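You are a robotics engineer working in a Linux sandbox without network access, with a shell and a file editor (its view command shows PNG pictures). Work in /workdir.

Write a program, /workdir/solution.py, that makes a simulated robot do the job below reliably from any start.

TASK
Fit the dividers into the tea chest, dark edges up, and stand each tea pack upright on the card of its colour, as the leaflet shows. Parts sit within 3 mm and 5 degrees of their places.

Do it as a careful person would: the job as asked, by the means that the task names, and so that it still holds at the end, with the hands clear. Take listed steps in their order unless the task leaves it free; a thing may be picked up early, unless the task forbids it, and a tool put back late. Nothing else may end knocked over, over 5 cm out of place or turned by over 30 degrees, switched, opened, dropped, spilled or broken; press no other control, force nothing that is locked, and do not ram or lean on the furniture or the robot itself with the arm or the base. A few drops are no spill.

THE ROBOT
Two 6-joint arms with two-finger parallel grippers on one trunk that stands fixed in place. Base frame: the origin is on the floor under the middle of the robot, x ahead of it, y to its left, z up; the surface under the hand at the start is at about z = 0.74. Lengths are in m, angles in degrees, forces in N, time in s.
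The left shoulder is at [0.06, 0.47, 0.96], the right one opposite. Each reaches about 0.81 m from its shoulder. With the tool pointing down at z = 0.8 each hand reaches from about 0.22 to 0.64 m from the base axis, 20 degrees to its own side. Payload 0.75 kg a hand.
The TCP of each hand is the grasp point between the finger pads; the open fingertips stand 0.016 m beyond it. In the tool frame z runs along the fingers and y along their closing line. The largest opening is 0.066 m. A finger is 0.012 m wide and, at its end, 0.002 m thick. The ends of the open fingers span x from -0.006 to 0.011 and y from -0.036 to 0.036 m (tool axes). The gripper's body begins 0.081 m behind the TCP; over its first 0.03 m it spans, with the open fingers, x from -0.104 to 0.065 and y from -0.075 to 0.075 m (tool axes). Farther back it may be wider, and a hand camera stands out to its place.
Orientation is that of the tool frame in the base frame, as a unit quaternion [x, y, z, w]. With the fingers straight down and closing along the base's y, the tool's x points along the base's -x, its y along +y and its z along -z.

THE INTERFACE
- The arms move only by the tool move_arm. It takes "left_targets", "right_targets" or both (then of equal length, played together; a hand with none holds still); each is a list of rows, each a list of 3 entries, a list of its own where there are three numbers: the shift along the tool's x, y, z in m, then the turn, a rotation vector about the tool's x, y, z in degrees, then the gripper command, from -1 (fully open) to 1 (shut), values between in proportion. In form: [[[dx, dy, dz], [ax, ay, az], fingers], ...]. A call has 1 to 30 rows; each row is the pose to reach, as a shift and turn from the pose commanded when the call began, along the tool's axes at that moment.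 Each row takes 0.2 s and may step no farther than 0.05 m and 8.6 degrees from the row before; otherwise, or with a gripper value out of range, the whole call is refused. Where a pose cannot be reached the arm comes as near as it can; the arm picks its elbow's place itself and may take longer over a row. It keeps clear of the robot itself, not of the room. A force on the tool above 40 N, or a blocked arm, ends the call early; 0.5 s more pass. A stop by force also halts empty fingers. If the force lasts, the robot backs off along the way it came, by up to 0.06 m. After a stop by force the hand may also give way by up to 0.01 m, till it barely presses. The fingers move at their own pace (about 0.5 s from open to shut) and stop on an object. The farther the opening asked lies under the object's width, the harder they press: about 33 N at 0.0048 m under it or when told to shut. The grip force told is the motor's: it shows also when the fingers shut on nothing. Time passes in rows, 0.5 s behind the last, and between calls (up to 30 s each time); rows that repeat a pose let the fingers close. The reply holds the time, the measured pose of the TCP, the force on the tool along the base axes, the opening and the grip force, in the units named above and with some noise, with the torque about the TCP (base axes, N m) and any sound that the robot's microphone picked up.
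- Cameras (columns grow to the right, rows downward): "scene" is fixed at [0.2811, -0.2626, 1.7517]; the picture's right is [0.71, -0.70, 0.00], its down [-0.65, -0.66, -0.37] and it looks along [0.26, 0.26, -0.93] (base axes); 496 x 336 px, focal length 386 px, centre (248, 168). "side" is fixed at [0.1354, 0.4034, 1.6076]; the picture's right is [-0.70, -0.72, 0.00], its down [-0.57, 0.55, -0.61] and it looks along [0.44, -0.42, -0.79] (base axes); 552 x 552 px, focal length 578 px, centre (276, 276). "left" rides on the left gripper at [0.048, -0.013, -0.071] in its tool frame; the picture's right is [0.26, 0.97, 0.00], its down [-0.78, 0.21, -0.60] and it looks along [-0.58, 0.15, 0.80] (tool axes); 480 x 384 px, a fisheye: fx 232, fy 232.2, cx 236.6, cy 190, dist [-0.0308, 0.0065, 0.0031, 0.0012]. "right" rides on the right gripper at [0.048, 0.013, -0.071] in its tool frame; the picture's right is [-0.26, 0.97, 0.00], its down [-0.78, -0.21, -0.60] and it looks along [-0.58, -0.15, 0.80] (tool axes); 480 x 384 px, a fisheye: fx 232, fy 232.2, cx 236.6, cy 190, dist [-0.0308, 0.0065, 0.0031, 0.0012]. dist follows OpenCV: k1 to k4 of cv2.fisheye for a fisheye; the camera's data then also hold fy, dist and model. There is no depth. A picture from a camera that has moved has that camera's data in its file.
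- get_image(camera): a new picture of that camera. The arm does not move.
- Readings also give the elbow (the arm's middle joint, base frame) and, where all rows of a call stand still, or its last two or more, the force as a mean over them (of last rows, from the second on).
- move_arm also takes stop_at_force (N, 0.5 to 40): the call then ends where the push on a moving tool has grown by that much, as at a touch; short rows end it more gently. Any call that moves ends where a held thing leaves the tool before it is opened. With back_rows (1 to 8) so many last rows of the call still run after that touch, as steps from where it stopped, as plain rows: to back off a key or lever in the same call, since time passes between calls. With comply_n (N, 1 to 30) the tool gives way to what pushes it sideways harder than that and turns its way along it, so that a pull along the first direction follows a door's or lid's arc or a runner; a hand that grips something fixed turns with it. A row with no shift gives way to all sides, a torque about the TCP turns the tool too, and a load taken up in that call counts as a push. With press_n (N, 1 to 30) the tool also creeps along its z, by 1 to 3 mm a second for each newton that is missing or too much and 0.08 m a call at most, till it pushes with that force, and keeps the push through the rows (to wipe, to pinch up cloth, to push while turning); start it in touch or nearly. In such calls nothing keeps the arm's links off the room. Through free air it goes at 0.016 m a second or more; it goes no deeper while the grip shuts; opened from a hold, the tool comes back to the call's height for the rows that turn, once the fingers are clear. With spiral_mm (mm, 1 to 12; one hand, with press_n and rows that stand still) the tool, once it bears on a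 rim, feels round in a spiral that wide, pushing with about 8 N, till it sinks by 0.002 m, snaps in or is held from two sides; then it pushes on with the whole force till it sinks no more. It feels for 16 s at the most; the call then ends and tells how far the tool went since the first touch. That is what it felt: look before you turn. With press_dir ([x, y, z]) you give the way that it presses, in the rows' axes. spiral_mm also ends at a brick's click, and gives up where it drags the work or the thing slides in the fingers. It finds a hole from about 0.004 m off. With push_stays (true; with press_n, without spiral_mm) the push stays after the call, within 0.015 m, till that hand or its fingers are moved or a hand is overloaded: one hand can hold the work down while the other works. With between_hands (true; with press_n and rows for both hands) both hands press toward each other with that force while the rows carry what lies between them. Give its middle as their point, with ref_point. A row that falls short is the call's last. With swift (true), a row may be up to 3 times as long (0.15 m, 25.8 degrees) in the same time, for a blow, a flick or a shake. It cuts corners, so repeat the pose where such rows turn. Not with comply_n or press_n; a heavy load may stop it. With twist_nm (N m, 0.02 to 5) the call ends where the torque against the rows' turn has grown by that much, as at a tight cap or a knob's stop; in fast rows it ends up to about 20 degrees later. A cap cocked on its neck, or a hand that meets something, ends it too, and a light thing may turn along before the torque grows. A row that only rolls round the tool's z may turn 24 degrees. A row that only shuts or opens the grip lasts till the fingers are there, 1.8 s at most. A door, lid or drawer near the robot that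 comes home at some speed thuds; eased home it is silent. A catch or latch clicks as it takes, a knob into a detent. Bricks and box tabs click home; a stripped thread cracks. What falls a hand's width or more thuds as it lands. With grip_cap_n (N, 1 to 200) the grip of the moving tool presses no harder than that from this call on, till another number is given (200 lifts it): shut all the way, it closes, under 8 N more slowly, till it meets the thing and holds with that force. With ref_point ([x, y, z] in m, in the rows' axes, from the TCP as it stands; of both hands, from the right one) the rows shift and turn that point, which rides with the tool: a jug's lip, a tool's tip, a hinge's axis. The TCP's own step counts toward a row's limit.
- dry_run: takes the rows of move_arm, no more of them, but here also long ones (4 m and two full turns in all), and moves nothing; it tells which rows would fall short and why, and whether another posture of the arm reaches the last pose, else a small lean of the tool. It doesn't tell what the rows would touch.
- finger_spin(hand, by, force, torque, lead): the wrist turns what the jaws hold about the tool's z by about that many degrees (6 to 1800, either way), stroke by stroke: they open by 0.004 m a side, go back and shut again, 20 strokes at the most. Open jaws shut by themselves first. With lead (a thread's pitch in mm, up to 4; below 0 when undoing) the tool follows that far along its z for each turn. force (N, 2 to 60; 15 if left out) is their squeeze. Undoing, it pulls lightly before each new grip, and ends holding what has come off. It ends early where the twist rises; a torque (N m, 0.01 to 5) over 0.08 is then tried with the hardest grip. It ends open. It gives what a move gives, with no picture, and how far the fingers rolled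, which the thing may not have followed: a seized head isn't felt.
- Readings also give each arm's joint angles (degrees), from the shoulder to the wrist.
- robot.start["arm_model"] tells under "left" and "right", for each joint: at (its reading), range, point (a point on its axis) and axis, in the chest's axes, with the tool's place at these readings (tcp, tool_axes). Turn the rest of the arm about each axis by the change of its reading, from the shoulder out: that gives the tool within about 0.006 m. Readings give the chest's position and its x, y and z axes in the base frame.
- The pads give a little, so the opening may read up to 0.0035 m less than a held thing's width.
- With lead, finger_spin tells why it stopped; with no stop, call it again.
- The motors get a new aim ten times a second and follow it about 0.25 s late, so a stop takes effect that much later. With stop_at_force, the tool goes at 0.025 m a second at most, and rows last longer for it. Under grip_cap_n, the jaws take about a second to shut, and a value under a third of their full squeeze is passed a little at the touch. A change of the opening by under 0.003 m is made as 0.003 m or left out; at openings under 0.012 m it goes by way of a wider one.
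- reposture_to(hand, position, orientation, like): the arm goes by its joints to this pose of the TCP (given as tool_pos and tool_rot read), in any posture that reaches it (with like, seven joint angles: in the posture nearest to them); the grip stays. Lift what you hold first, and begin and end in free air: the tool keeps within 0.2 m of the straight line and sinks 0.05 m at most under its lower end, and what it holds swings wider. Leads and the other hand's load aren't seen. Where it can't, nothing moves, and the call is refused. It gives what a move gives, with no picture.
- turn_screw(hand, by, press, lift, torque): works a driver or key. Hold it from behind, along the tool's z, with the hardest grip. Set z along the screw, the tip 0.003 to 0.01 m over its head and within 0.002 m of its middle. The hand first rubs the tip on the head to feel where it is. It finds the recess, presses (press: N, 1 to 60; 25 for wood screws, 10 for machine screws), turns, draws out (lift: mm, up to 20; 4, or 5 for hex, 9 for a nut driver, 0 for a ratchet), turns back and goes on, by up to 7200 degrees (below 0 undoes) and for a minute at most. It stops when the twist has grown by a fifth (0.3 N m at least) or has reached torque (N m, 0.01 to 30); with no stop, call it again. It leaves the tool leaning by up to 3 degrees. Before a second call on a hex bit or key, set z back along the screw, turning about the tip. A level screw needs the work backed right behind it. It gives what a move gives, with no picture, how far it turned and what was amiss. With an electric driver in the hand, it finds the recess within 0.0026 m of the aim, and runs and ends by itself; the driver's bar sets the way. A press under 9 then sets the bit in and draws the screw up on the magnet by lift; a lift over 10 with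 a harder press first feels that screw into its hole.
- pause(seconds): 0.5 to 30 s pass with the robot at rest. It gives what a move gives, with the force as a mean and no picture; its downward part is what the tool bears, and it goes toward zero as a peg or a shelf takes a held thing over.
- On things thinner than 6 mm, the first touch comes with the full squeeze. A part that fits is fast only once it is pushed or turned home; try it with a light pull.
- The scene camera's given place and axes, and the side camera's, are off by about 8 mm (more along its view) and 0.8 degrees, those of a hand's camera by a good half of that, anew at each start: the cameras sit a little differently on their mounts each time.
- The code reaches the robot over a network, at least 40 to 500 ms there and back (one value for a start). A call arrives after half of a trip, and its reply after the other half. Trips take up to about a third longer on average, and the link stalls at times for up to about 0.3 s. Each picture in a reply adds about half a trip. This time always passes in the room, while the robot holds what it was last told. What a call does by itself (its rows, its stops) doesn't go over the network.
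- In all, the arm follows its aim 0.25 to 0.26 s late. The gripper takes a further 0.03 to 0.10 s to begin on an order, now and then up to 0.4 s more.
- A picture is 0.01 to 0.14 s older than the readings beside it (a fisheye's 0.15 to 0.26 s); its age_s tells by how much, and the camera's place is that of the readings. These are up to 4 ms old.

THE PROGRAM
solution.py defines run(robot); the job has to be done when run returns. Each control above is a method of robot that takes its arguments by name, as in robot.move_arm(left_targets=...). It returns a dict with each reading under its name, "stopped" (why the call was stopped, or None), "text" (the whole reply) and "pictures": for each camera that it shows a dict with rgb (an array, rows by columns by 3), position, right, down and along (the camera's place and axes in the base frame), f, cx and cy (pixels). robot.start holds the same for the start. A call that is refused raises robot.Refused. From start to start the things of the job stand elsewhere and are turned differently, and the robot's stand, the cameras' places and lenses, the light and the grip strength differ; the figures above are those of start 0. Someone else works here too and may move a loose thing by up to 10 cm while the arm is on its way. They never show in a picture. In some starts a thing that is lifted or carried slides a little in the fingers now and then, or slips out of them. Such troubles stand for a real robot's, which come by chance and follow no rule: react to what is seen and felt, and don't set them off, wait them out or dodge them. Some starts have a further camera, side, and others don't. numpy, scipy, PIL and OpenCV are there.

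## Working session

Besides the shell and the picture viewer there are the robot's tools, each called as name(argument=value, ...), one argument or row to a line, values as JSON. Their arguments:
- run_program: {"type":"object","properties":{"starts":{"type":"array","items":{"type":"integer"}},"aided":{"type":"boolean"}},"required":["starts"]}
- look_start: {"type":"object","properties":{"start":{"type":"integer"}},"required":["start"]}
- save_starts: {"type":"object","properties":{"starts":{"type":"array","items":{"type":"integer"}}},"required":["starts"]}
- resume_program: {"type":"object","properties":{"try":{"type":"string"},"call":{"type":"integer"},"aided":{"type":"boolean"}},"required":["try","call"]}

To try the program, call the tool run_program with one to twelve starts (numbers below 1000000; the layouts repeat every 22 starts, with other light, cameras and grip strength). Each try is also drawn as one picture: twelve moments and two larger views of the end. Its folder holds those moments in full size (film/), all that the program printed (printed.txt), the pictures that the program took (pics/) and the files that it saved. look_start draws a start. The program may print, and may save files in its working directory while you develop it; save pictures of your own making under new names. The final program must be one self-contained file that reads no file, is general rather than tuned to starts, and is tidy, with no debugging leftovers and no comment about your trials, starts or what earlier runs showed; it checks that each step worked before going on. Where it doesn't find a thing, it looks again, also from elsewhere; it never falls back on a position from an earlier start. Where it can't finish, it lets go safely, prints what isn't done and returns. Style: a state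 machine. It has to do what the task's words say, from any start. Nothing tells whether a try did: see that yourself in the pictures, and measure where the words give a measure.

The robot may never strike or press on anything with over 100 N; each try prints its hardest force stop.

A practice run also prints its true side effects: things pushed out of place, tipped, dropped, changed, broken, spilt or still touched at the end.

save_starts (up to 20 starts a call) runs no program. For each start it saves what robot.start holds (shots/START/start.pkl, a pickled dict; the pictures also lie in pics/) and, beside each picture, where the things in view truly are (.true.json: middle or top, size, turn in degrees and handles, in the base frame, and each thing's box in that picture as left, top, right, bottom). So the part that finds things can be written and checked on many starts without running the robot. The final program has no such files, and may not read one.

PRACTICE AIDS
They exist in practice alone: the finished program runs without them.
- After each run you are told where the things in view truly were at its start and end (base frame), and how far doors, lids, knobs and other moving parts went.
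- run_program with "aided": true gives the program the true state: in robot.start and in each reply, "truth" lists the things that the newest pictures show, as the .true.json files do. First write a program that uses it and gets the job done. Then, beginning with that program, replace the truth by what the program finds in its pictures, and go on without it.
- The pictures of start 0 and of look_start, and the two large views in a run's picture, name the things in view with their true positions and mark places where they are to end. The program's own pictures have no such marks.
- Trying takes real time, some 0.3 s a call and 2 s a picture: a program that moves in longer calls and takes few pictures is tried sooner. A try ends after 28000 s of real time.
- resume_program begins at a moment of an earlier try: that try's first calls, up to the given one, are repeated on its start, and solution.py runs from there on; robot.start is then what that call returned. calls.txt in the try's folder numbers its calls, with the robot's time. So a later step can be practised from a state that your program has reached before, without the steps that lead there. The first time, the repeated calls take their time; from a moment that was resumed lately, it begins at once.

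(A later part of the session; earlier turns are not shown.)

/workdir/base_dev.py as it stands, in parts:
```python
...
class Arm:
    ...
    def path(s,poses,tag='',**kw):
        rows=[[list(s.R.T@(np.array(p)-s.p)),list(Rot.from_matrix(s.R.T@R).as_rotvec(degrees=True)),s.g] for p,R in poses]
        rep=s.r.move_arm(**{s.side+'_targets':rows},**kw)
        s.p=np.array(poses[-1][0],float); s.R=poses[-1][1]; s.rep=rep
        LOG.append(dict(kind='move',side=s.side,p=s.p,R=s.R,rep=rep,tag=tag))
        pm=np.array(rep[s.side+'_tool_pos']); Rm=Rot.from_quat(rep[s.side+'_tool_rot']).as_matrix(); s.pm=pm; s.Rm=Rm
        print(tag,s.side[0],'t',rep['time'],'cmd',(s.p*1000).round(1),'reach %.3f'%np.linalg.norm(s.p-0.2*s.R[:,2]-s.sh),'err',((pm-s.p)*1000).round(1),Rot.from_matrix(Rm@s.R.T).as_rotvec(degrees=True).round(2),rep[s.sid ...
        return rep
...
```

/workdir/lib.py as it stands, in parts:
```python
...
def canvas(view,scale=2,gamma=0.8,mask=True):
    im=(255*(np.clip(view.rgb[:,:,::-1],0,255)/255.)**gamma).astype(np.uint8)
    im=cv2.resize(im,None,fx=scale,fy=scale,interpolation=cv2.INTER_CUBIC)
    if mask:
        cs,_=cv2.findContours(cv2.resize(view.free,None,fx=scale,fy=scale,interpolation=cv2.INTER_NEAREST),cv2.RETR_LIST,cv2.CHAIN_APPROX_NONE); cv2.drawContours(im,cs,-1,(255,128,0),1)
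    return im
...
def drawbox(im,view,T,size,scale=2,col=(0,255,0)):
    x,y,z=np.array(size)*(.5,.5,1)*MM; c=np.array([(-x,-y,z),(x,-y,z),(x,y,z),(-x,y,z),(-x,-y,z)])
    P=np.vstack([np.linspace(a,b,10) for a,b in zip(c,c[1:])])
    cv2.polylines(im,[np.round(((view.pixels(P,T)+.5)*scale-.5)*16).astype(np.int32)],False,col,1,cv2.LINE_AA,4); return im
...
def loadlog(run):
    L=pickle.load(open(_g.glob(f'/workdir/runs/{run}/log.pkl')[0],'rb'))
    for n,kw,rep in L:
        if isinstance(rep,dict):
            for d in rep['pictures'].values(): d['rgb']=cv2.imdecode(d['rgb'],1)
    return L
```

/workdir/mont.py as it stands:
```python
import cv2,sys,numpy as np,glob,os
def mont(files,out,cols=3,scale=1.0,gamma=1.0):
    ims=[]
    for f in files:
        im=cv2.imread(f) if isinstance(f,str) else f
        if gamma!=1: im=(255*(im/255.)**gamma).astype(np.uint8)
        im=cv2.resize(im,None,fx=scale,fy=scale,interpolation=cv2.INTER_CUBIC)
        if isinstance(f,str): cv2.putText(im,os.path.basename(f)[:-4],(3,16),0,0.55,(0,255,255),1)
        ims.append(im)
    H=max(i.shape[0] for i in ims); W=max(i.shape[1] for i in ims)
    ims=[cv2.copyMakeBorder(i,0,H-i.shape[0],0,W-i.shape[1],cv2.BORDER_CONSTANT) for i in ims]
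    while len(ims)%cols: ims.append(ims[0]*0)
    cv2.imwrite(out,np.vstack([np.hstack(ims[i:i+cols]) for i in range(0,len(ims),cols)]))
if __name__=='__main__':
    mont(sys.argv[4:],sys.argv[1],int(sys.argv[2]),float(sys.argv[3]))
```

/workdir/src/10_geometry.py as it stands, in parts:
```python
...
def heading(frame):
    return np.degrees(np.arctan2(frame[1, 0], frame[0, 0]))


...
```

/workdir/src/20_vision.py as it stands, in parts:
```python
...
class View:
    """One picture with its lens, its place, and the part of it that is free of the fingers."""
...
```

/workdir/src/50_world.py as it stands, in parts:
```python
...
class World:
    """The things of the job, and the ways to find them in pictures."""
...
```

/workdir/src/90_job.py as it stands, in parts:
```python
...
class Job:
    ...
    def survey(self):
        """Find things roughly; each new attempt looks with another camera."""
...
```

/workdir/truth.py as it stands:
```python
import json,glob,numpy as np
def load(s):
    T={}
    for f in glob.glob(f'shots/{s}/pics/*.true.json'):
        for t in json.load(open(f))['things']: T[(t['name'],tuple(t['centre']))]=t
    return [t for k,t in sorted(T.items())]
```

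run_program(
  starts=[70,80,82,88,89,90,91,92,93,94,95,96],
  aided=true,
)

```text
start 70: the program ran to its end; ended at 669 s after 418 calls; force stops 0; side effects: none; picture: runs/037_start70/film.png
truly, at the start (base frame, m): long divider middle [0.58, 0.294, 0.773], turned -78.0 degrees; short divider middle [0.403, 0.258, 0.773], turned -78.0 degrees; short divider middle [0.462, 0.27, 0.773], turned -78.0 degrees; short divider middle [0.521, 0.282, 0.773], turned -78.0 degrees; black tea pack middle [0.628, -0.375, 0.785], turned -80.0 degrees; blue tea pack middle [0.5, -0.23, 0.785], turned -84.0 degrees; green tea pack middle [0.715, -0.277, 0.785], turned -84.0 degrees; yellow tea pack middle [0.527, -0.391, 0.785], turned -81.0 degrees; red tea pack middle [0.601, -0.213, 0.785], turned -83.0 degrees; orange tea pack middle [0.702, -0.196, 0.785], turned -82.0 degrees; purple tea pack middle [0.514, -0.31, 0.785], turned -79.0 degrees; white tea pack middle [0.615, -0.294, 0.785], turned -78.0 degrees; divider holder middle [0.492, 0.276, 0.753], turned -78.0 degrees; tea chest middle [0.522, -0.01, 0.77], turned -81.0 degrees; cocoa drink box middle [0.357, -0.844, 0.757], turned 11.0 degrees; divider tray middle [0.511, 0.28, 0.746], turned -78.0 degrees
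truly, at the end (base frame, m): long divider middle [0.522, -0.014, 0.774], turned -86.0 degrees; short divider middle [0.519, 0.034, 0.774], turned 3.0 degrees; short divider middle [0.525, -0.063, 0.774], turned 3.0 degrees; short divider middle [0.522, -0.015, 0.774], turned 3.0 degrees; black tea pack middle [0.557, 0.06, 0.792], turned -87.0 degrees; blue tea pack middle [0.56, 0.012, 0.792], turned -87.0 degrees; green tea pack middle [0.562, -0.037, 0.792], turned -86.0 degrees; yellow tea pack middle [0.564, -0.084, 0.792], turned -87.0 degrees; red tea pack middle [0.477, 0.055, 0.792], turned -86.0 degrees; orange tea pack middle [0.48, 0.007, 0.792], turned -86.0 degrees; purple tea pack middle [0.484, -0.041, 0.792], turned -87.0 degrees; white tea pack middle [0.487, -0.087, 0.792], turned -87.0 degrees; breakfast tray middle [0.341, 0.74, 0.749], turned -81.0 degrees; cocoa drink box middle [0.357, -0.844, 0.757], turned 11.0 degrees; raisin box middle [0.48, -0.823, 0.75], turned 7.0 degrees

start 80: the program ran to its end; ended at 760 s after 428 calls; force stops 0; side effects: none; picture: runs/037_start80/film.png
truly, at the start (base frame, m): long divider middle [0.607, 0.258, 0.773], turned -81.0 degrees; short divider middle [0.429, 0.23, 0.773], turned -81.0 degrees; short divider middle [0.489, 0.239, 0.773], turned -81.0 degrees; short divider middle [0.548, 0.249, 0.773], turned -81.0 degrees; black tea pack middle [0.645, -0.454, 0.785], turned -80.0 degrees; blue tea pack middle [0.52, -0.307, 0.785], turned -84.0 degrees; green tea pack middle [0.734, -0.357, 0.785], turned -84.0 degrees; yellow tea pack middle [0.545, -0.469, 0.785], turned -81.0 degrees; red tea pack middle [0.621, -0.292, 0.785], turned -83.0 degrees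; orange tea pack middle [0.722, -0.276, 0.785], turned -82.0 degrees; purple tea pack middle [0.532, -0.388, 0.785], turned -79.0 degrees; white tea pack middle [0.639, -0.388, 0.785], turned 93.0 degrees; cocoa drink box middle [0.367, -0.919, 0.757], turned 11.0 degrees; divider holder middle [0.518, 0.244, 0.753], turned -81.0 degrees; divider tray middle [0.538, 0.247, 0.746], turned -81.0 degrees; raisin box middle [0.491, -0.9, 0.75], turned 7.0 degrees
truly, at the end (base frame, m): long divider middle [0.543, -0.066, 0.774], turned -100.0 degrees; short divider middle [0.552, -0.019, 0.774], turned -10.0 degrees; short divider middle [0.534, -0.114, 0.774], turned -10.0 degrees; short divider middle [0.543, -0.067, 0.774], turned -10.0 degrees; black tea pack middle [0.595, -0.002, 0.792], turned -100.0 degrees; blue tea pack middle [0.585, -0.049, 0.792], turned -100.0 degrees; green tea pack middle [0.577, -0.095, 0.792], turned -101.0 degrees; yellow tea pack middle [0.566, -0.144, 0.792], turned -101.0 degrees; red tea pack middle [0.517, 0.012, 0.792], turned -100.0 degrees; orange tea pack middle [0.51, -0.035, 0.792], turned -102.0 degrees; purple tea pack middle [0.5, -0.083, 0.792], turned -100.0 degrees; white tea pack middle [0.49, -0.129, 0.792], turned 80.0 degrees; breakfast tray middle [0.374, 0.665, 0.749], turned -81.0 degrees; cocoa drink box middle [0.367, -0.919, 0.757], turned 11.0 degrees

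start 82: the program ran to its end; ended at 639 s after 438 calls; force stops 0; side effects: none; picture: runs/037_start82/film.png
truly, at the start (base frame, m): long divider middle [0.615, 0.227, 0.773], turned -91.0 degrees; short divider middle [0.435, 0.229, 0.773], turned -91.0 degrees; short divider middle [0.495, 0.228, 0.773], turned -91.0 degrees; short divider middle [0.555, 0.227, 0.773], turned -91.0 degrees; black tea pack middle [0.539, -0.444, 0.785], turned -90.0 degrees; blue tea pack middle [0.438, -0.279, 0.785], turned -94.0 degrees; green tea pack middle [0.641, -0.364, 0.785], turned -94.0 degrees; yellow tea pack middle [0.437, -0.443, 0.785], turned -91.0 degrees; red tea pack middle [0.54, -0.28, 0.785], turned -93.0 degrees; orange tea pack middle [0.642, -0.282, 0.785], turned -92.0 degrees; purple tea pack middle [0.437, -0.361, 0.785], turned -89.0 degrees; white tea pack middle [0.548, -0.347, 0.785], turned -102.0 degrees; tea chest middle [0.497, -0.067, 0.77], turned -91.0 degrees; tea tray middle [0.539, -0.362, 0.746], turned -91.0 degrees; divider holder middle [0.525, 0.228, 0.753], turned -91.0 degrees; divider tray middle [0.545, 0.227, 0.746], turned -91.0 degrees
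truly, at the end (base frame, m): long divider middle [0.491, -0.08, 0.774], turned -107.0 degrees; short divider middle [0.505, -0.034, 0.774], turned -16.0 degrees; short divider middle [0.477, -0.126, 0.774], turned -16.0 degrees; short divider middle [0.491, -0.08, 0.774], turned -16.0 degrees; black tea pack middle [0.549, -0.022, 0.792], turned -106.0 degrees; blue tea pack middle [0.536, -0.068, 0.792], turned -106.0 degrees; green tea pack middle [0.521, -0.115, 0.792], turned -106.0 degrees; yellow tea pack middle [0.509, -0.161, 0.792], turned -107.0 degrees; red tea pack middle [0.474, -0.001, 0.792], turned -106.0 degrees; orange tea pack middle [0.46, -0.047, 0.792], turned -105.0 degrees; purple tea pack middle [0.446, -0.093, 0.792], turned -106.0 degrees; white tea pack middle [0.433, -0.139, 0.792], turned -106.0 degrees; cocoa drink box middle [0.189, -0.859, 0.757], turned 1.0 degrees; raisin box middle [0.314, -0.86, 0.75], turned -3.0 degrees; cheese pack middle [0.429, -0.861, 0.75], turned 0.0 degrees

start 88: the program ran to its end; ended at 788 s after 465 calls; force stops 0; side effects: none; picture: runs/037_start88/film.png
truly, at the start (base frame, m): long divider middle [0.591, 0.281, 0.773], turned -82.0 degrees; short divider middle [0.413, 0.256, 0.773], turned -82.0 degrees; short divider middle [0.472, 0.265, 0.773], turned -82.0 degrees; short divider middle [0.531, 0.273, 0.773], turned -82.0 degrees; black tea pack middle [0.608, -0.383, 0.785], turned -82.0 degrees; blue tea pack middle [0.486, -0.233, 0.785], turned -86.0 degrees; green tea pack middle [0.699, -0.289, 0.785], turned -86.0 degrees; yellow tea pack middle [0.507, -0.396, 0.785], turned -83.0 degrees; red tea pack middle [0.587, -0.22, 0.785], turned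 -85.0 degrees; orange tea pack middle [0.688, -0.207, 0.785], turned -84.0 degrees; purple tea pack middle [0.497, -0.315, 0.785], turned -81.0 degrees; white tea pack middle [0.618, -0.302, 0.785], turned -94.0 degrees; cocoa drink box middle [0.319, -0.841, 0.757], turned 9.0 degrees; raisin box middle [0.443, -0.825, 0.75], turned 5.0 degrees; cheese pack middle [0.557, -0.811, 0.75], turned 8.0 degrees; tea chest middle [0.516, -0.015, 0.77], turned -83.0 degrees
truly, at the end (base frame, m): long divider middle [0.514, -0.015, 0.774], turned -88.0 degrees; short divider middle [0.513, 0.033, 0.774], turned 2.0 degrees; short divider middle [0.516, -0.063, 0.774], turned 2.0 degrees; short divider middle [0.515, -0.015, 0.774], turned 2.0 degrees; black tea pack middle [0.55, 0.057, 0.792], turned -88.0 degrees; blue tea pack middle [0.552, 0.01, 0.792], turned -88.0 degrees; green tea pack middle [0.554, -0.037, 0.792], turned -88.0 degrees; yellow tea pack middle [0.554, -0.085, 0.792], turned -89.0 degrees; red tea pack middle [0.472, 0.055, 0.792], turned -88.0 degrees; orange tea pack middle [0.475, 0.009, 0.792], turned -88.0 degrees; purple tea pack middle [0.475, -0.041, 0.792], turned -88.0 degrees; white tea pack middle [0.476, -0.087, 0.792], turned -89.0 degrees; breakfast tray middle [0.364, 0.742, 0.749], turned -83.0 degrees; cocoa drink box middle [0.319, -0.841, 0.757], turned 9.0 degrees; raisin box middle [0.443, -0.825, 0.75], turned 5.0 degrees
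pick_part: the left arm stopped: stopped in row 7 (left hand): the held thing left the tool; the commanded pose is now the measured one

start 89: the program ran to its end; ended at 631 s after 432 calls; force stops 0; side effects: none; picture: runs/037_start89/film.png
truly, at the start (base frame, m): long divider middle [0.628, 0.297, 0.773], turned -92.0 degrees; short divider middle [0.448, 0.303, 0.773], turned -92.0 degrees; short divider middle [0.508, 0.301, 0.773], turned -92.0 degrees; short divider middle [0.568, 0.299, 0.773], turned -92.0 degrees; black tea pack middle [0.536, -0.372, 0.785], turned -91.0 degrees; blue tea pack middle [0.439, -0.205, 0.785], turned -95.0 degrees; green tea pack middle [0.64, -0.294, 0.785], turned -95.0 degrees; yellow tea pack middle [0.434, -0.369, 0.785], turned -92.0 degrees; red tea pack middle [0.541, -0.208, 0.785], turned -94.0 degrees; orange tea pack middle [0.643, -0.212, 0.785], turned -93.0 degrees; purple tea pack middle [0.437, -0.287, 0.785], turned -90.0 degrees; white tea pack middle [0.539, -0.29, 0.785], turned -89.0 degrees; tea chest middle [0.503, 0.006, 0.77], turned -92.0 degrees; tea tray middle [0.539, -0.29, 0.746], turned -92.0 degrees; divider holder middle [0.538, 0.3, 0.753], turned -92.0 degrees; divider tray middle [0.558, 0.299, 0.746], turned -92.0 degrees
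truly, at the end (base frame, m): long divider middle [0.496, 0.003, 0.774], turned -82.0 degrees; short divider middle [0.489, 0.051, 0.774], turned 8.0 degrees; short divider middle [0.502, -0.045, 0.774], turned 8.0 degrees; short divider middle [0.496, 0.003, 0.774], turned 8.0 degrees; black tea pack middle [0.525, 0.08, 0.792], turned -82.0 degrees; blue tea pack middle [0.531, 0.032, 0.792], turned -82.0 degrees; green tea pack middle [0.539, -0.016, 0.792], turned -83.0 degrees; yellow tea pack middle [0.544, -0.063, 0.792], turned -82.0 degrees; red tea pack middle [0.446, 0.069, 0.792], turned -82.0 degrees; orange tea pack middle [0.455, 0.022, 0.792], turned -82.0 degrees; purple tea pack middle [0.459, -0.026, 0.792], turned -82.0 degrees; white tea pack middle [0.468, -0.073, 0.792], turned -82.0 degrees; cocoa drink box middle [0.177, -0.779, 0.757], turned 0.0 degrees; raisin box middle [0.302, -0.783, 0.75], turned -4.0 degrees; cheese pack middle [0.417, -0.787, 0.75], turned -1.0 degrees; breakfast tray middle [0.473, 0.777, 0.749], turned -92.0 degrees

start 90: the program ran to its end; ended at 720 s after 430 calls; force stops 0; side effects: none; picture: runs/037_start90/film.png
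truly, at the start (base frame, m): long divider middle [0.647, 0.193, 0.773], turned -101.0 degrees; short divider middle [0.47, 0.227, 0.773], turned -101.0 degrees; short divider middle [0.529, 0.216, 0.773], turned -101.0 degrees; short divider middle [0.588, 0.204, 0.773], turned -101.0 degrees; black tea pack middle [0.478, -0.457, 0.785], turned -98.0 degrees; blue tea pack middle [0.404, -0.278, 0.785], turned -102.0 degrees; green tea pack middle [0.592, -0.392, 0.785], turned -102.0 degrees; yellow tea pack middle [0.377, -0.44, 0.785], turned -99.0 degrees; red tea pack middle [0.504, -0.295, 0.785], turned -101.0 degrees; orange tea pack middle [0.605, -0.311, 0.785], turned -100.0 degrees; purple tea pack middle [0.39, -0.359, 0.785], turned -97.0 degrees; white tea pack middle [0.503, -0.365, 0.785], turned 45.0 degrees; tea chest middle [0.494, -0.077, 0.77], turned -99.0 degrees; divider holder middle [0.558, 0.21, 0.753], turned -101.0 degrees; tea tray middle [0.491, -0.376, 0.746], turned -99.0 degrees; divider tray middle [0.578, 0.206, 0.746], turned -101.0 degrees
truly, at the end (base frame, m): long divider middle [0.494, -0.064, 0.774], turned -110.0 degrees; short divider middle [0.511, -0.019, 0.774], turned -20.0 degrees; short divider middle [0.478, -0.11, 0.774], turned -20.0 degrees; short divider middle [0.494, -0.065, 0.774], turned -20.0 degrees; black tea pack middle [0.555, -0.009, 0.792], turned -110.0 degrees; blue tea pack middle [0.539, -0.055, 0.792], turned -110.0 degrees; green tea pack middle [0.523, -0.099, 0.792], turned -110.0 degrees; yellow tea pack middle [0.505, -0.144, 0.792], turned -111.0 degrees; red tea pack middle [0.482, 0.017, 0.792], turned -109.0 degrees; orange tea pack middle [0.466, -0.028, 0.792], turned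 -109.0 degrees; purple tea pack middle [0.448, -0.073, 0.792], turned -110.0 degrees; white tea pack middle [0.433, -0.117, 0.792], turned 70.0 degrees; raisin box middle [0.193, -0.834, 0.75], turned -11.0 degrees; cocoa drink box middle [0.07, -0.813, 0.757], turned -7.0 degrees; cheese pack middle [0.306, -0.852, 0.75], turned -8.0 degrees; tea tray middle [0.491, -0.376, 0.746], turned -99.0 degrees

start 91: the program ran to its end; ended at 118 s after 56 calls; force stops 0; side effects: none; picture: runs/037_start91/film.png
truly, at the start (base frame, m): long divider middle [0.55, 0.304, 0.773], turned -76.0 degrees; short divider middle [0.375, 0.26, 0.773], turned -76.0 degrees; short divider middle [0.433, 0.275, 0.773], turned -76.0 degrees; short divider middle [0.492, 0.289, 0.773], turned -76.0 degrees; black tea pack middle [0.645, -0.385, 0.785], turned -76.0 degrees; blue tea pack middle [0.51, -0.248, 0.785], turned -80.0 degrees; green tea pack middle [0.727, -0.282, 0.785], turned -80.0 degrees; yellow tea pack middle [0.546, -0.408, 0.785], turned -77.0 degrees; red tea pack middle [0.609, -0.225, 0.785], turned -79.0 degrees; orange tea pack middle [0.708, -0.202, 0.785], turned -78.0 degrees; purple tea pack middle [0.528, -0.328, 0.785], turned -75.0 degrees; white tea pack middle [0.627, -0.305, 0.785], turned -74.0 degrees; cocoa drink box middle [0.402, -0.869, 0.757], turned 15.0 degrees; raisin box middle [0.524, -0.841, 0.75], turned 11.0 degrees; cheese pack middle [0.636, -0.816, 0.75], turned 14.0 degrees; tea chest middle [0.518, -0.027, 0.77], turned -77.0 degrees
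truly, at the end (base frame, m): long divider middle [0.55, 0.304, 0.773], turned -76.0 degrees; short divider middle [0.375, 0.26, 0.773], turned -76.0 degrees; short divider middle [0.433, 0.275, 0.773], turned -76.0 degrees; short divider middle [0.492, 0.289, 0.773], turned -76.0 degrees; black tea pack middle [0.645, -0.385, 0.785], turned -76.0 degrees; blue tea pack middle [0.51, -0.248, 0.785], turned -80.0 degrees; green tea pack middle [0.727, -0.282, 0.785], turned -80.0 degrees; yellow tea pack middle [0.546, -0.408, 0.785], turned -77.0 degrees; red tea pack middle [0.609, -0.225, 0.785], turned -79.0 degrees; orange tea pack middle [0.708, -0.202, 0.785], turned -78.0 degrees; purple tea pack middle [0.528, -0.328, 0.785], turned -75.0 degrees; white tea pack middle [0.627, -0.305, 0.785], turned -74.0 degrees; breakfast tray middle [0.293, 0.711, 0.749], turned -77.0 degrees
survey: the white pack was not found
calibrate: the chest is not to be seen
calibrate: the chest is not to be seen
calibrate: the chest is not to be seen
calibrate: the chest is not to be seen
Not done: the long divider is not in its place.
Not done: the middle divider is not in its place.
Not done: the right divider is not in its place.
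Not done: the left divider is not in its place.
Not done: the red pack is not in its place.
Not done: the orange pack is not in its place.
Not done: the yellow pack is not in its place.
Not done: the green pack is not in its place.
Not done: the blue pack is not in its place.
Not done: the purple pack is not in its place.
Not done: the white pack is not in its place.
Not done: the black pack is not in its place.

start 92: the program ran to its end; ended at 672 s after 437 calls; force stops 0; side effects: none; picture: runs/037_start92/film.png
truly, at the start (base frame, m): long divider middle [0.58, 0.294, 0.773], turned -78.0 degrees; short divider middle [0.403, 0.258, 0.773], turned -78.0 degrees; short divider middle [0.462, 0.27, 0.773], turned -78.0 degrees; short divider middle [0.521, 0.282, 0.773], turned -78.0 degrees; black tea pack middle [0.628, -0.374, 0.785], turned -80.0 degrees; blue tea pack middle [0.501, -0.229, 0.785], turned -84.0 degrees; green tea pack middle [0.715, -0.277, 0.785], turned -84.0 degrees; yellow tea pack middle [0.528, -0.391, 0.785], turned -81.0 degrees; red tea pack middle [0.601, -0.213, 0.785], turned -83.0 degrees; orange tea pack middle [0.702, -0.196, 0.785], turned -82.0 degrees; purple tea pack middle [0.514, -0.31, 0.785], turned -79.0 degrees; white tea pack middle [0.615, -0.293, 0.785], turned -78.0 degrees; cocoa drink box middle [0.357, -0.844, 0.757], turned 11.0 degrees; raisin box middle [0.48, -0.823, 0.75], turned 7.0 degrees; divider holder middle [0.492, 0.276, 0.753], turned -78.0 degrees; tea chest middle [0.522, -0.01, 0.77], turned -81.0 degrees
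truly, at the end (base frame, m): long divider middle [0.519, -0.014, 0.774], turned -88.0 degrees; short divider middle [0.517, 0.033, 0.774], turned 2.0 degrees; short divider middle [0.521, -0.063, 0.774], turned 2.0 degrees; short divider middle [0.519, -0.015, 0.774], turned 2.0 degrees; black tea pack middle [0.555, 0.059, 0.792], turned -88.0 degrees; blue tea pack middle [0.557, 0.011, 0.792], turned -88.0 degrees; green tea pack middle [0.56, -0.037, 0.792], turned -87.0 degrees; yellow tea pack middle [0.559, -0.085, 0.792], turned -86.0 degrees; red tea pack middle [0.477, 0.055, 0.792], turned -87.0 degrees; orange tea pack middle [0.478, 0.008, 0.792], turned -87.0 degrees; purple tea pack middle [0.48, -0.039, 0.792], turned -89.0 degrees; white tea pack middle [0.484, -0.087, 0.792], turned -88.0 degrees; breakfast tray middle [0.34, 0.74, 0.749], turned -81.0 degrees; cocoa drink box middle [0.357, -0.844, 0.757], turned 11.0 degrees; raisin box middle [0.48, -0.823, 0.75], turned 7.0 degrees

start 93: the program ran to its end; ended at 797 s after 454 calls; force stops 0; side effects: none; picture: runs/037_start93/film.png
truly, at the start (base frame, m): long divider middle [0.648, 0.236, 0.773], turned -96.0 degrees; short divider middle [0.469, 0.255, 0.773], turned -96.0 degrees; short divider middle [0.529, 0.248, 0.773], turned -96.0 degrees; short divider middle [0.588, 0.242, 0.773], turned -96.0 degrees; black tea pack middle [0.507, -0.425, 0.785], turned -95.0 degrees; blue tea pack middle [0.423, -0.251, 0.785], turned -99.0 degrees; green tea pack middle [0.617, -0.354, 0.785], turned -99.0 degrees; yellow tea pack middle [0.406, -0.414, 0.785], turned -96.0 degrees; red tea pack middle [0.525, -0.262, 0.785], turned -98.0 degrees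; orange tea pack middle [0.626, -0.273, 0.785], turned -97.0 degrees; purple tea pack middle [0.414, -0.333, 0.785], turned -94.0 degrees; white tea pack middle [0.516, -0.343, 0.785], turned -93.0 degrees; tea chest middle [0.502, -0.045, 0.77], turned -96.0 degrees; divider holder middle [0.559, 0.245, 0.753], turned -96.0 degrees; divider tray middle [0.578, 0.243, 0.746], turned -96.0 degrees; tea tray middle [0.516, -0.343, 0.746], turned -96.0 degrees
truly, at the end (base frame, m): long divider middle [0.502, -0.037, 0.774], turned -95.0 degrees; short divider middle [0.506, 0.01, 0.774], turned -5.0 degrees; short divider middle [0.497, -0.086, 0.774], turned -5.0 degrees; short divider middle [0.502, -0.038, 0.774], turned -5.0 degrees; black tea pack middle [0.547, 0.029, 0.792], turned -95.0 degrees; blue tea pack middle [0.542, -0.018, 0.792], turned -95.0 degrees; green tea pack middle [0.538, -0.067, 0.792], turned -96.0 degrees; yellow tea pack middle [0.533, -0.113, 0.792], turned -96.0 degrees; red tea pack middle [0.47, 0.036, 0.792], turned -96.0 degrees; orange tea pack middle [0.465, -0.01, 0.792], turned -94.0 degrees; purple tea pack middle [0.461, -0.058, 0.792], turned -95.0 degrees; white tea pack middle [0.457, -0.106, 0.792], turned -95.0 degrees; raisin box middle [0.244, -0.817, 0.75], turned -8.0 degrees; cocoa drink box middle [0.12, -0.804, 0.757], turned -4.0 degrees; cheese pack middle [0.358, -0.829, 0.75], turned -5.0 degrees; breakfast tray middle [0.529, 0.726, 0.749], turned -96.0 degrees

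start 94: the program ran to its end; ended at 712 s after 444 calls; force stops 0; side effects: none; picture: runs/037_start94/film.png
truly, at the start (base frame, m): long divider middle [0.647, 0.24, 0.773], turned -95.0 degrees; short divider middle [0.467, 0.256, 0.773], turned -95.0 degrees; short divider middle [0.527, 0.25, 0.773], turned -95.0 degrees; short divider middle [0.587, 0.245, 0.773], turned -95.0 degrees; black tea pack middle [0.517, -0.423, 0.785], turned -94.0 degrees; blue tea pack middle [0.43, -0.251, 0.785], turned -98.0 degrees; green tea pack middle [0.626, -0.351, 0.785], turned -98.0 degrees; yellow tea pack middle [0.416, -0.414, 0.785], turned -95.0 degrees; red tea pack middle [0.532, -0.26, 0.785], turned -97.0 degrees; orange tea pack middle [0.633, -0.269, 0.785], turned -96.0 degrees; purple tea pack middle [0.423, -0.333, 0.785], turned -93.0 degrees; white tea pack middle [0.525, -0.342, 0.785], turned -92.0 degrees; tea chest middle [0.506, -0.044, 0.77], turned -95.0 degrees; divider holder middle [0.557, 0.248, 0.753], turned -95.0 degrees; divider tray middle [0.577, 0.246, 0.746], turned -95.0 degrees; tea tray middle [0.525, -0.342, 0.746], turned -95.0 degrees
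truly, at the end (base frame, m): long divider middle [0.502, -0.035, 0.774], turned -98.0 degrees; short divider middle [0.508, 0.013, 0.774], turned -8.0 degrees; short divider middle [0.495, -0.083, 0.774], turned -8.0 degrees; short divider middle [0.502, -0.035, 0.774], turned -8.0 degrees; black tea pack middle [0.55, 0.031, 0.792], turned -98.0 degrees; blue tea pack middle [0.544, -0.016, 0.792], turned -98.0 degrees; green tea pack middle [0.537, -0.063, 0.792], turned -98.0 degrees; yellow tea pack middle [0.529, -0.112, 0.792], turned -99.0 degrees; red tea pack middle [0.473, 0.042, 0.792], turned -97.0 degrees; orange tea pack middle [0.467, -0.006, 0.792], turned -97.0 degrees; purple tea pack middle [0.46, -0.052, 0.792], turned -97.0 degrees; white tea pack middle [0.452, -0.1, 0.792], turned -99.0 degrees; cocoa drink box middle [0.136, -0.809, 0.757], turned -3.0 degrees; raisin box middle [0.261, -0.82, 0.75], turned -7.0 degrees; cheese pack middle [0.375, -0.83, 0.75], turned -4.0 degrees; breakfast tray middle [0.52, 0.728, 0.749], turned -95.0 degrees

start 95: the program ran to its end; ended at 753 s after 437 calls; force stops 0; side effects: none; picture: runs/037_start95/film.png
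truly, at the start (base frame, m): long divider middle [0.696, 0.295, 0.773], turned -100.0 degrees; short divider middle [0.518, 0.327, 0.773], turned -100.0 degrees; short divider middle [0.578, 0.317, 0.773], turned -100.0 degrees; short divider middle [0.637, 0.306, 0.773], turned -100.0 degrees; black tea pack middle [0.507, -0.354, 0.785], turned -99.0 degrees; blue tea pack middle [0.436, -0.174, 0.785], turned -103.0 degrees; green tea pack middle [0.622, -0.291, 0.785], turned -103.0 degrees; yellow tea pack middle [0.407, -0.335, 0.785], turned -100.0 degrees; red tea pack middle [0.536, -0.192, 0.785], turned -102.0 degrees; orange tea pack middle [0.637, -0.21, 0.785], turned -101.0 degrees; purple tea pack middle [0.422, -0.255, 0.785], turned -98.0 degrees; white tea pack middle [0.496, -0.276, 0.785], turned 18.0 degrees; tea chest middle [0.53, 0.025, 0.77], turned -100.0 degrees; tea tray middle [0.522, -0.273, 0.746], turned -100.0 degrees; divider holder middle [0.607, 0.311, 0.753], turned -100.0 degrees
truly, at the end (base frame, m): long divider middle [0.525, 0.026, 0.774], turned -83.0 degrees; short divider middle [0.519, 0.074, 0.774], turned 7.0 degrees; short divider middle [0.531, -0.021, 0.774], turned 7.0 degrees; short divider middle [0.525, 0.027, 0.774], turned 7.0 degrees; black tea pack middle [0.554, 0.102, 0.792], turned 97.0 degrees; blue tea pack middle [0.561, 0.055, 0.792], turned -83.0 degrees; green tea pack middle [0.566, 0.008, 0.792], turned -82.0 degrees; yellow tea pack middle [0.571, -0.04, 0.792], turned -82.0 degrees; red tea pack middle [0.477, 0.093, 0.792], turned -83.0 degrees; orange tea pack middle [0.484, 0.045, 0.792], turned -83.0 degrees; purple tea pack middle [0.488, -0.002, 0.792], turned -83.0 degrees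; white tea pack middle [0.494, -0.05, 0.792], turned 96.0 degrees; raisin box middle [0.217, -0.726, 0.75], turned -12.0 degrees; cocoa drink box middle [0.094, -0.704, 0.757], turned -8.0 degrees; cheese pack middle [0.33, -0.746, 0.75], turned -9.0 degrees

start 96: the program ran to its end; ended at 648 s after 384 calls; force stops 0; side effects: none; picture: runs/037_start96/film.png
truly, at the start (base frame, m): long divider middle [0.613, 0.272, 0.773], turned -93.0 degrees; short divider middle [0.433, 0.28, 0.773], turned -93.0 degrees; short divider middle [0.493, 0.278, 0.773], turned -93.0 degrees; short divider middle [0.553, 0.275, 0.773], turned -93.0 degrees; black tea pack middle [0.525, -0.371, 0.785], turned -91.0 degrees; blue tea pack middle [0.428, -0.204, 0.785], turned -95.0 degrees; green tea pack middle [0.63, -0.293, 0.785], turned -95.0 degrees; yellow tea pack middle [0.423, -0.368, 0.785], turned -92.0 degrees; red tea pack middle [0.53, -0.207, 0.785], turned -94.0 degrees; orange tea pack middle [0.632, -0.211, 0.785], turned -93.0 degrees; purple tea pack middle [0.426, -0.286, 0.785], turned -90.0 degrees; white tea pack middle [0.528, -0.289, 0.785], turned -89.0 degrees; tea chest middle [0.493, 0.007, 0.77], turned -92.0 degrees; divider holder middle [0.523, 0.276, 0.753], turned -93.0 degrees; divider tray middle [0.543, 0.275, 0.746], turned -93.0 degrees; tea tray middle [0.528, -0.289, 0.746], turned -92.0 degrees
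truly, at the end (base frame, m): long divider middle [0.484, 0.004, 0.774], turned -81.0 degrees; short divider middle [0.478, 0.051, 0.774], turned 9.0 degrees; short divider middle [0.491, -0.044, 0.774], turned 8.0 degrees; short divider middle [0.484, 0.003, 0.774], turned 8.0 degrees; black tea pack middle [0.512, 0.079, 0.792], turned -81.0 degrees; blue tea pack middle [0.52, 0.032, 0.792], turned -81.0 degrees; green tea pack middle [0.527, -0.014, 0.792], turned -82.0 degrees; yellow tea pack middle [0.532, -0.062, 0.792], turned -83.0 degrees; red tea pack middle [0.435, 0.069, 0.792], turned -81.0 degrees; orange tea pack middle [0.443, 0.021, 0.792], turned -81.0 degrees; purple tea pack middle [0.448, -0.026, 0.792], turned -82.0 degrees; white tea pack middle [0.455, -0.073, 0.792], turned -82.0 degrees; cocoa drink box middle [0.165, -0.777, 0.757], turned 0.0 degrees; raisin box middle [0.29, -0.781, 0.75], turned -4.0 degrees; cheese pack middle [0.405, -0.785, 0.75], turned -1.0 degrees; breakfast tray middle [0.465, 0.779, 0.749], turned -92.0 degrees
```

```bash
cd /workdir && python3 trace.py 037_start91 >/dev/null; cut -c1-200 runs/037_start91/trace.txt | head -60; ls runs/037_start91/pics | head -20; cat t_scene.py; ls shots | wc -l
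```

```text
   0 STATE survey None t=0
   3 PRINT survey: the white pack was not found
   3 STATE back_off None t=4
   3 STATE survey None t=4
   6 STATE calibrate None t=12
   7    move r [ 330. -250.  920.] err [-1.8 -1.3  0.8] [ 0.2 -0.  -0.3] w=65.9 F=[-1.5, -1.3, 0.0]
   8    grip (66.0,) w=65.9
  10    grip (35.0,) w=35.1
  11    mount None [ 5.3 -0.3 -2.4] [ 0.36 -0.13  0.2 ]
  12    move r [ 506. -143.  876.] err [-0.4  0.4  0.3] [0.3 0.1 0.3] w=65.9 F=[1.9, 0.3, -0.9]
  13       fit chest q=0.27 n=513 d= [ -0.6  -4.6 -23. ] [-1.51 -0.71 -0.67]
  13       fit chest q=0.33 n=524 d= [-26.   -4.2 -20.5] [-1.06 -4.42  0.1 ]
  13       fit chest q=0.25 n=555 d= [ 11.9 -19.6  -5.5] [-0.38  6.24 -5.76]
  13       fit chest q=0.32 n=342 d= [-11.7 -28.4   6.9] [ 3.79 -1.69  5.39]
  13       fit chest q=0.24 n=452 d= [  1.1 -15.3  -1. ] [ 0.82 -0.19  0.43]
  13       fit chest q=0.34 n=422 d= [ -0.7 -12.9 -31.2] [ 0.14  2.08 -0.91]
  13       fit chest q=0.26 n=401 d= [10.9 10.7 24.2] [-0.28 -2.24  0.16]
  13 PRINT calibrate: the chest is not to be seen
  13 STATE back_off None t=30
  14    FEEL r [ 506. -143.  877.] err [-0.4  0.6 -0.4] [0.3 0.1 0.1] w=65.9 F=[-0.8, 0.3, 0.4]
  15    grip (73.9,) w=65.9
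  16    move r [ 505. -142.  876.] err [0. 0. 0.] [0. 0. 0.] w=65.9 F=[-0.2, -0.7, -0.4]
  16 STATE survey None t=35
  17    move r [ 505. -142.  930.] err [-1.1 -1.  -5.9] [-0.2  0.5 -0.2] w=65.9 F=[0.6, -0.3, -1.8]
  19 STATE calibrate None t=39
  20    move r [ 330. -250.  920.] err [ 2.1 -0.6  2.8] [ 0.4 -0.2 -0.2] w=65.9 F=[-0.7, -0.4, -0.3]
  21    grip (66.0,) w=65.9
  23    grip (35.0,) w=35.1
  24    mount None [ 5.3 -0.3 -2.4] [ 0.38 -0.13  0.23]
  25    move r [ 506. -143.  876.] err [1.1 1.7 1.7] [ 0.3 -0.2  0.7] w=65.9 F=[1.5, 2.3, 0.2]
  26       fit chest q=0.29 n=520 d= [ -1.6  -5.3 -23. ] [-1.79 -0.91 -0.79]
  26       fit chest q=0.34 n=508 d= [-13.5  -5.1 -25.1] [-1.24 -0.87  0.13]
  26       fit chest q=0.20 n=537 d= [-0.7 29.4 -7.2] [-3.43  1.25  3.43]
  26       fit chest q=0.32 n=306 d= [-19.7 -23.   16.5] [1.61 4.79 2.13]
  26       fit chest q=0.28 n=448 d= [ -0.8 -13.8   0.9] [1.62 0.88 0.95]
  26       fit chest q=0.29 n=364 d= [ 10.2 -13.  -25.3] [ 1.72 -0.23  1.91]
  26       fit chest q=0.31 n=401 d= [ 4.2 -0.8 -1. ] [-0.27 -2.32  0.01]
  26 PRINT calibrate: the chest is not to be seen
  26 STATE back_off None t=57
  27    FEEL r [ 507. -141.  878.] err [ 0.1 -0.1 -0.2] [-0.1 -0.1 -0. ] w=65.9 F=[-1.4, -0.4, -0.4]
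  28    grip (73.9,) w=65.9
  29    move r [ 507. -142.  878.] err [0.6 0.4 0.9] [ 0.2 -0.1  0. ] w=65.9 F=[-3.4, -2.4, -1.4]
  29 STATE survey None t=62
  30    move r [ 508. -141.  930.] err [2.  1.  3.7] [ 0.3 -0.4 -0.5] w=65.9 F=[-0.2, 0.1, -0.8]
  32 STATE calibrate None t=66
  33    move r [ 330. -250.  920.] err [ 0.1 -1.7  3.9] [ 0.2 -0.3 -0.3] w=65.9 F=[-3.2, -0.8, -0.6]
  34    grip (66.0,) w=65.9
  36    grip (35.0,) w=35.1
  37    mount None [ 5.3 -0.3 -2.4] [ 0.36 -0.15  0.23]
  38    move r [ 506. -143.  876.] err [-1.   1.   3.3] [0.1 0.1 0.8] w=65.9 F=[-4.0, -2.2, 0.5]
  39       fit chest q=0.26 n=516 d= [ -2.3  -4.6 -22.5] [-1.5  -0.42 -0.74]
  39       fit chest q=0.34 n=503 d= [-12.7   6.7 -26.9] [-0.7  -1.22  0.48]
  39       fit chest q=0.23 n=567 d= [16.1  7.4 16.6] [ 1.76  2.69 -7.62]
  39       fit chest q=0.30 n=255 d= [-2.  15.8  2.1] [-3.14  1.63 -1.22]
  39       fit chest q=0.27 n=441 d= [  0.8 -23.8  -0.5] [2.14 0.26 0.73]
  39       fit chest q=0.38 n=270 d= [27.3 17.8 24.1] [-3.87  1.12  1.93]
  39       fit chest q=0.33 n=408 d= [1.5 0.5 2. ] [-0.17 -1.17  0.2 ]
  39 PRINT calibrate: the chest is not to be seen
  39 STATE back_off None t=84
  40    FEEL r [ 505. -142.  880.] err [-0.8  0.4  0.5] [ 0.1  0.3 -0.1] w=65.9 F=[-3.2, -2.4, -0.5]
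000_left.json
000_left.png
000_right.json
000_right.png
000_scene.json
000_scene.png
000_side.json
000_side.png
003_scene.json
003_scene.png
007_side.json
007_side.png
011_right.json
011_right.png
013_right.json
013_right.png
016_right.json
016_right.png
023_side.json
023_side.png
from lib import *
import truth,glob
ims=[]
def corners(size): return np.array([(x,y,z) for x in(-.5,.5) for y in(-.5,.5) for z in(0,1)])*size*MM
for r in sorted(glob.glob('runs/007_*')):
  s=int(r.split('start')[1]); L=loadlog(r[5:])
  for n,kw,rep in L:
    if n!='get_image' or kw['camera']!='scene': continue
    d=rep['pictures'][kw['camera']]
    v=View(d); T={t['name']:t for t in truth.load(s)}; out=f"   {kw['camera'][:2]} "; im=canvas(v,1,mask=False)
    for name,Ly,z,hs,size in [('tea chest',chest_layers(),TABLE,range(-90,90,5),(172,208,60)),('divider holder',holder_layers(),TABLE+.004,range(-90,90,5),(220,120,18))]+[(c+' tea pack',pack_layers(c),TABLE+.004,range(-90,90,10),PACK) for c in COLOURS]:
        F,sc=search(v,Ly,z,BENCH,hs); drawbox(im,v,F,size,1)
        if 'pack' not in name: v.cover(corners(size),F)
        if name in T:
            e=inverse(tpose(T[name],z))@F; dd=np.linalg.norm(e[:2,3])*1000
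            out+=f"{name[:3]} {sc:.2f}{'/%.0f!!'%dd if dd>35 else ''}{'/a%.0f'%wrapped(heading(e),180) if abs(wrapped(heading(e),180))>7 else ''} "
    print(out); ims.append(im)
mont(ims,'v/m.png',5,0.75)
22
```

```bash
cd /workdir && cat > /tmp/s.py <<'E'
import sys; sys.path.insert(0,'/workdir')
from lib import *
import lib
L=loadlog('037_start91'); ims=[]; w=World()
real=lib.search
def search(view,layers,level,area,h):
    F,s=real(view,layers,level,area,h); print(layers[0][0],F[:2,3].round(3),round(heading(F)),round(float(s),2)); return F,s
lib.search=search
for i,(n,kw,rep) in enumerate(L[:14]):
    if n=='get_image' and (kw['camera'] in('scene','side') or i==13):
        d=rep['pictures'][kw['camera']]; v=View(d); print(v.balance)
        if i<13:
            try: w.survey(v)
            except Setback as e: print(e)
        im=canvas(v,1.4); drawbox(im,v,w.chest.frame,(172,208,60),1.4); ims+= [im,cv2.resize(d['rgb'][:,:,::-1],None,fx=1.4,fy=1.4)]
mont(ims,'/workdir/v/m.png',2,0.8)
E
python3 /tmp/s.py
```

```text
[0.92 0.99 1.1 ]
brown [ 0.51 -0.02] 12 0.84
wood [0.45 0.29] 15 0.75
table [0.47 0.29] 15 0.73
red [ 0.6  -0.22] 10 0.64
orange [ 0.7 -0.2] 10 0.62
yellow [ 0.51 -0.4 ] -60 0.5
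green [ 0.72 -0.27] 10 0.69
blue [ 0.5  -0.24] 10 0.7
purple [ 0.52 -0.32] 20 0.69
white [0.54 0.08] 10 0.24
the white pack was not found
[0.94 0.99 1.07]
brown [ 0.56 -0.29] -78 0.67
wood [0.48 0.28] 15 0.56
table [0.5  0.29] 15 0.93
red [0.47 0.  ] -90 0.37
orange [ 0.73 -0.2 ] 0 0.65
yellow [ 0.54 -0.42] 10 0.58
green [ 0.74 -0.28] 10 0.66
blue [ 0.55 -0.04] 20 0.41
purple [ 0.49 -0.09] 70 0.38
white [ 0.74 -0.02] 30 0.4
black [ 0.66 -0.39] 30 0.68
table [ 0.65 -0.24] -72 0.25
[0.96 0.99 1.06]
```

View /workdir/v/m.png

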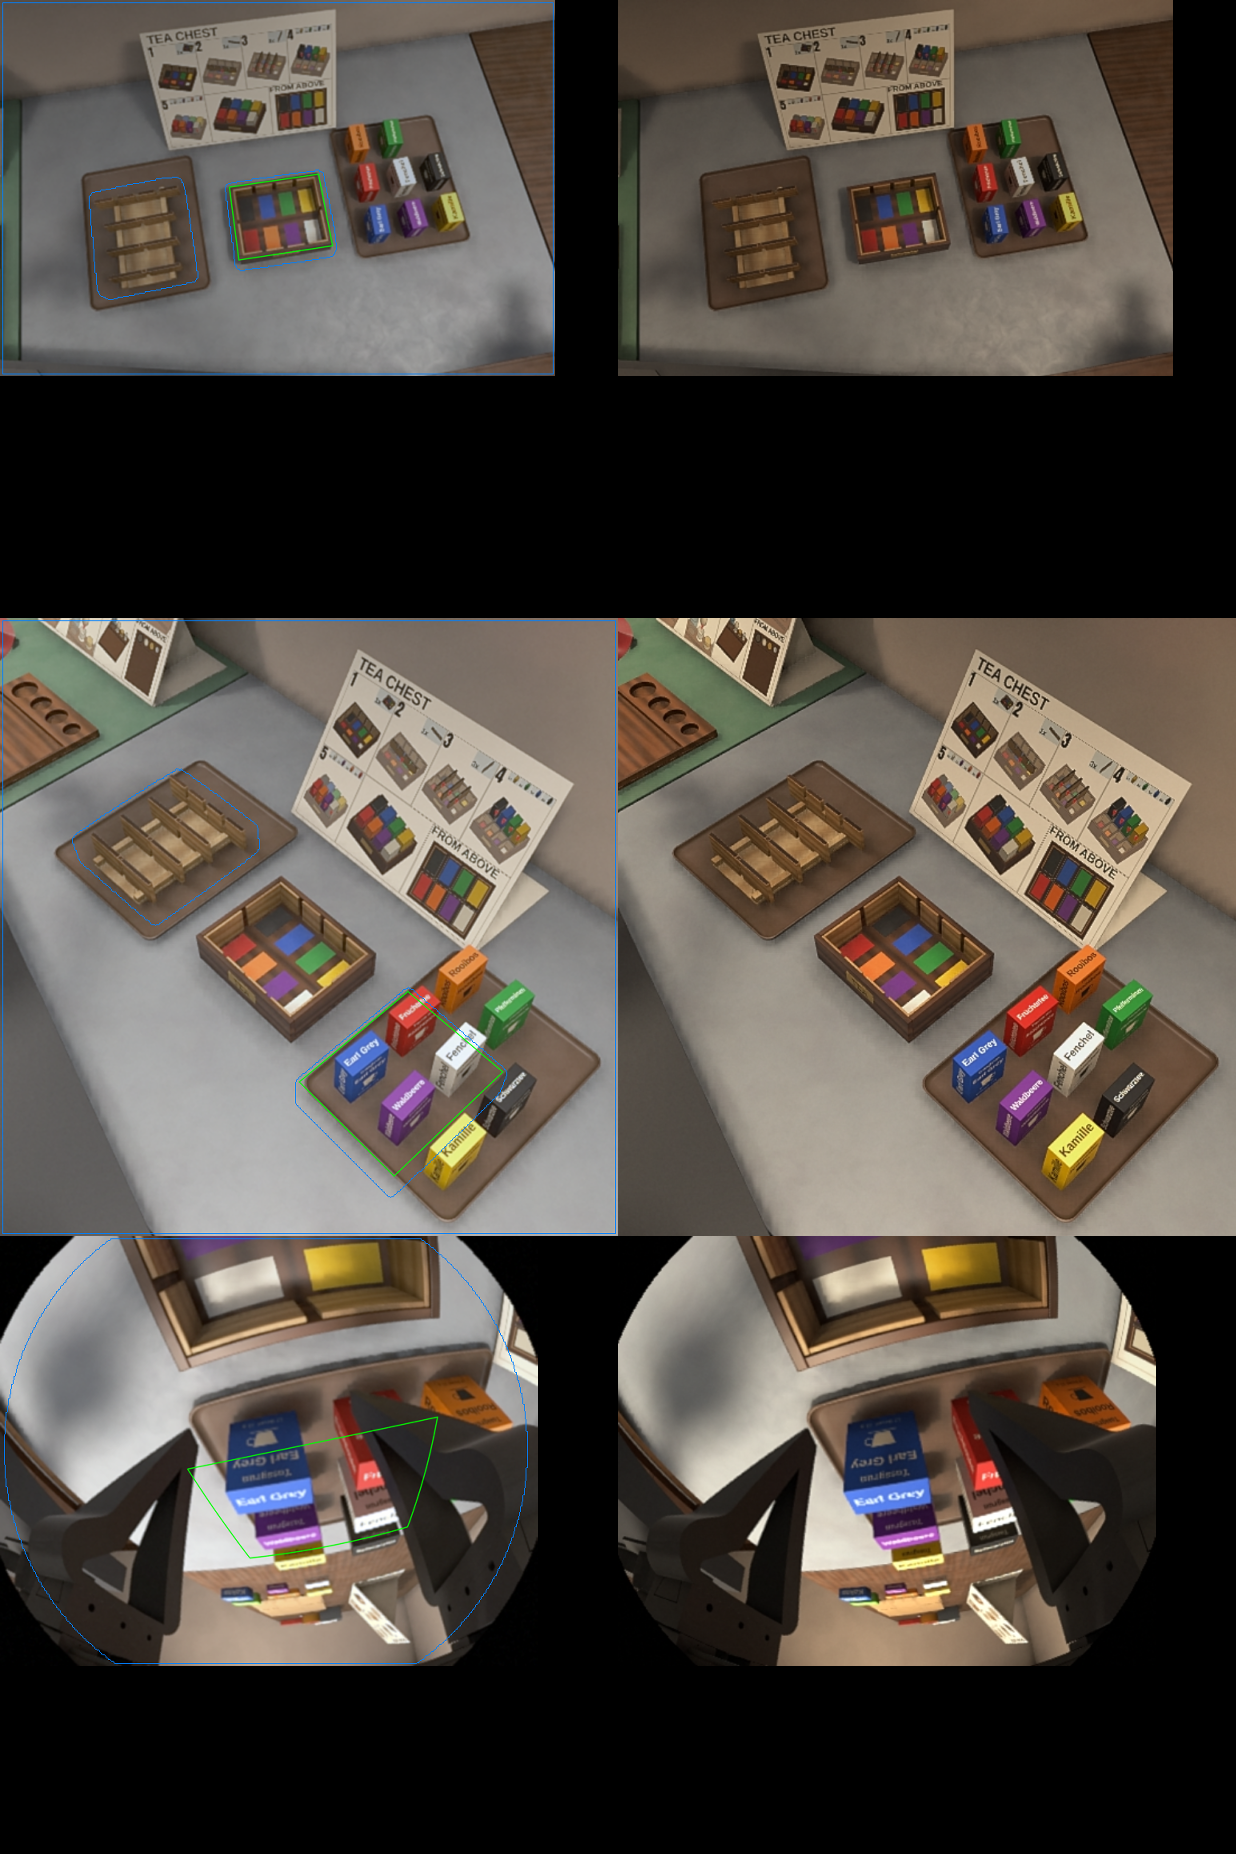

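```bash
cd /workdir && cat truth.py && cat runs/037_start91/pics/003_scene.json | head -c 600; echo; ls runs/*/pics/003_scene.png | sed 's/.*start\([0-9]*\).*/\1/' | sort -un | wc -l; ls runs/*/pics/000_side.png | sed 's/.*start\([0-9]*\).*/\1/' | sort -un | wc -l;  ls runs/*/pics/*_side.png | grep -v 000_side | head -30; ls shots/0 shots/0/pics
```

```text
import json,glob,numpy as np
def load(s):
    T={}
    for f in glob.glob(f'shots/{s}/pics/*.true.json'):
        for t in json.load(open(f))['things']: T[(t['name'],tuple(t['centre']))]=t
    return [t for k,t in sorted(T.items())]
{"position": [0.1576, -0.0362, 1.9108], "right": [0.055, -0.9985, 0.0], "down": [-0.9352, -0.0515, -0.3502], "along": [0.3497, 0.0193, -0.9367], "f": 461.6, "cx": 248.0, "cy": 168.0, "age_s": 0.1}
36
98
runs/007_start0/pics/005_side.png
runs/007_start1/pics/005_side.png
runs/007_start10/pics/004_side.png
runs/007_start11/pics/004_side.png
runs/007_start13/pics/005_side.png
runs/007_start2/pics/005_side.png
runs/007_start3/pics/004_side.png
runs/007_start4/pics/004_side.png
runs/007_start5/pics/005_side.png
runs/007_start6/pics/005_side.png
runs/007_start7/pics/005_side.png
runs/007_start9/pics/005_side.png
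runs/037_start91/pics/007_side.png
runs/037_start91/pics/023_side.png
runs/037_start91/pics/039_side.png
runs/037_start91/pics/055_side.png
shots/0:
pics
start.pkl

shots/0/pics:
000_left.json
000_left.png
000_left.true.json
000_right.json
000_right.png
000_right.true.json
000_scene.json
000_scene.png
000_scene.true.json
000_side.json
000_side.png
000_side.true.json
```

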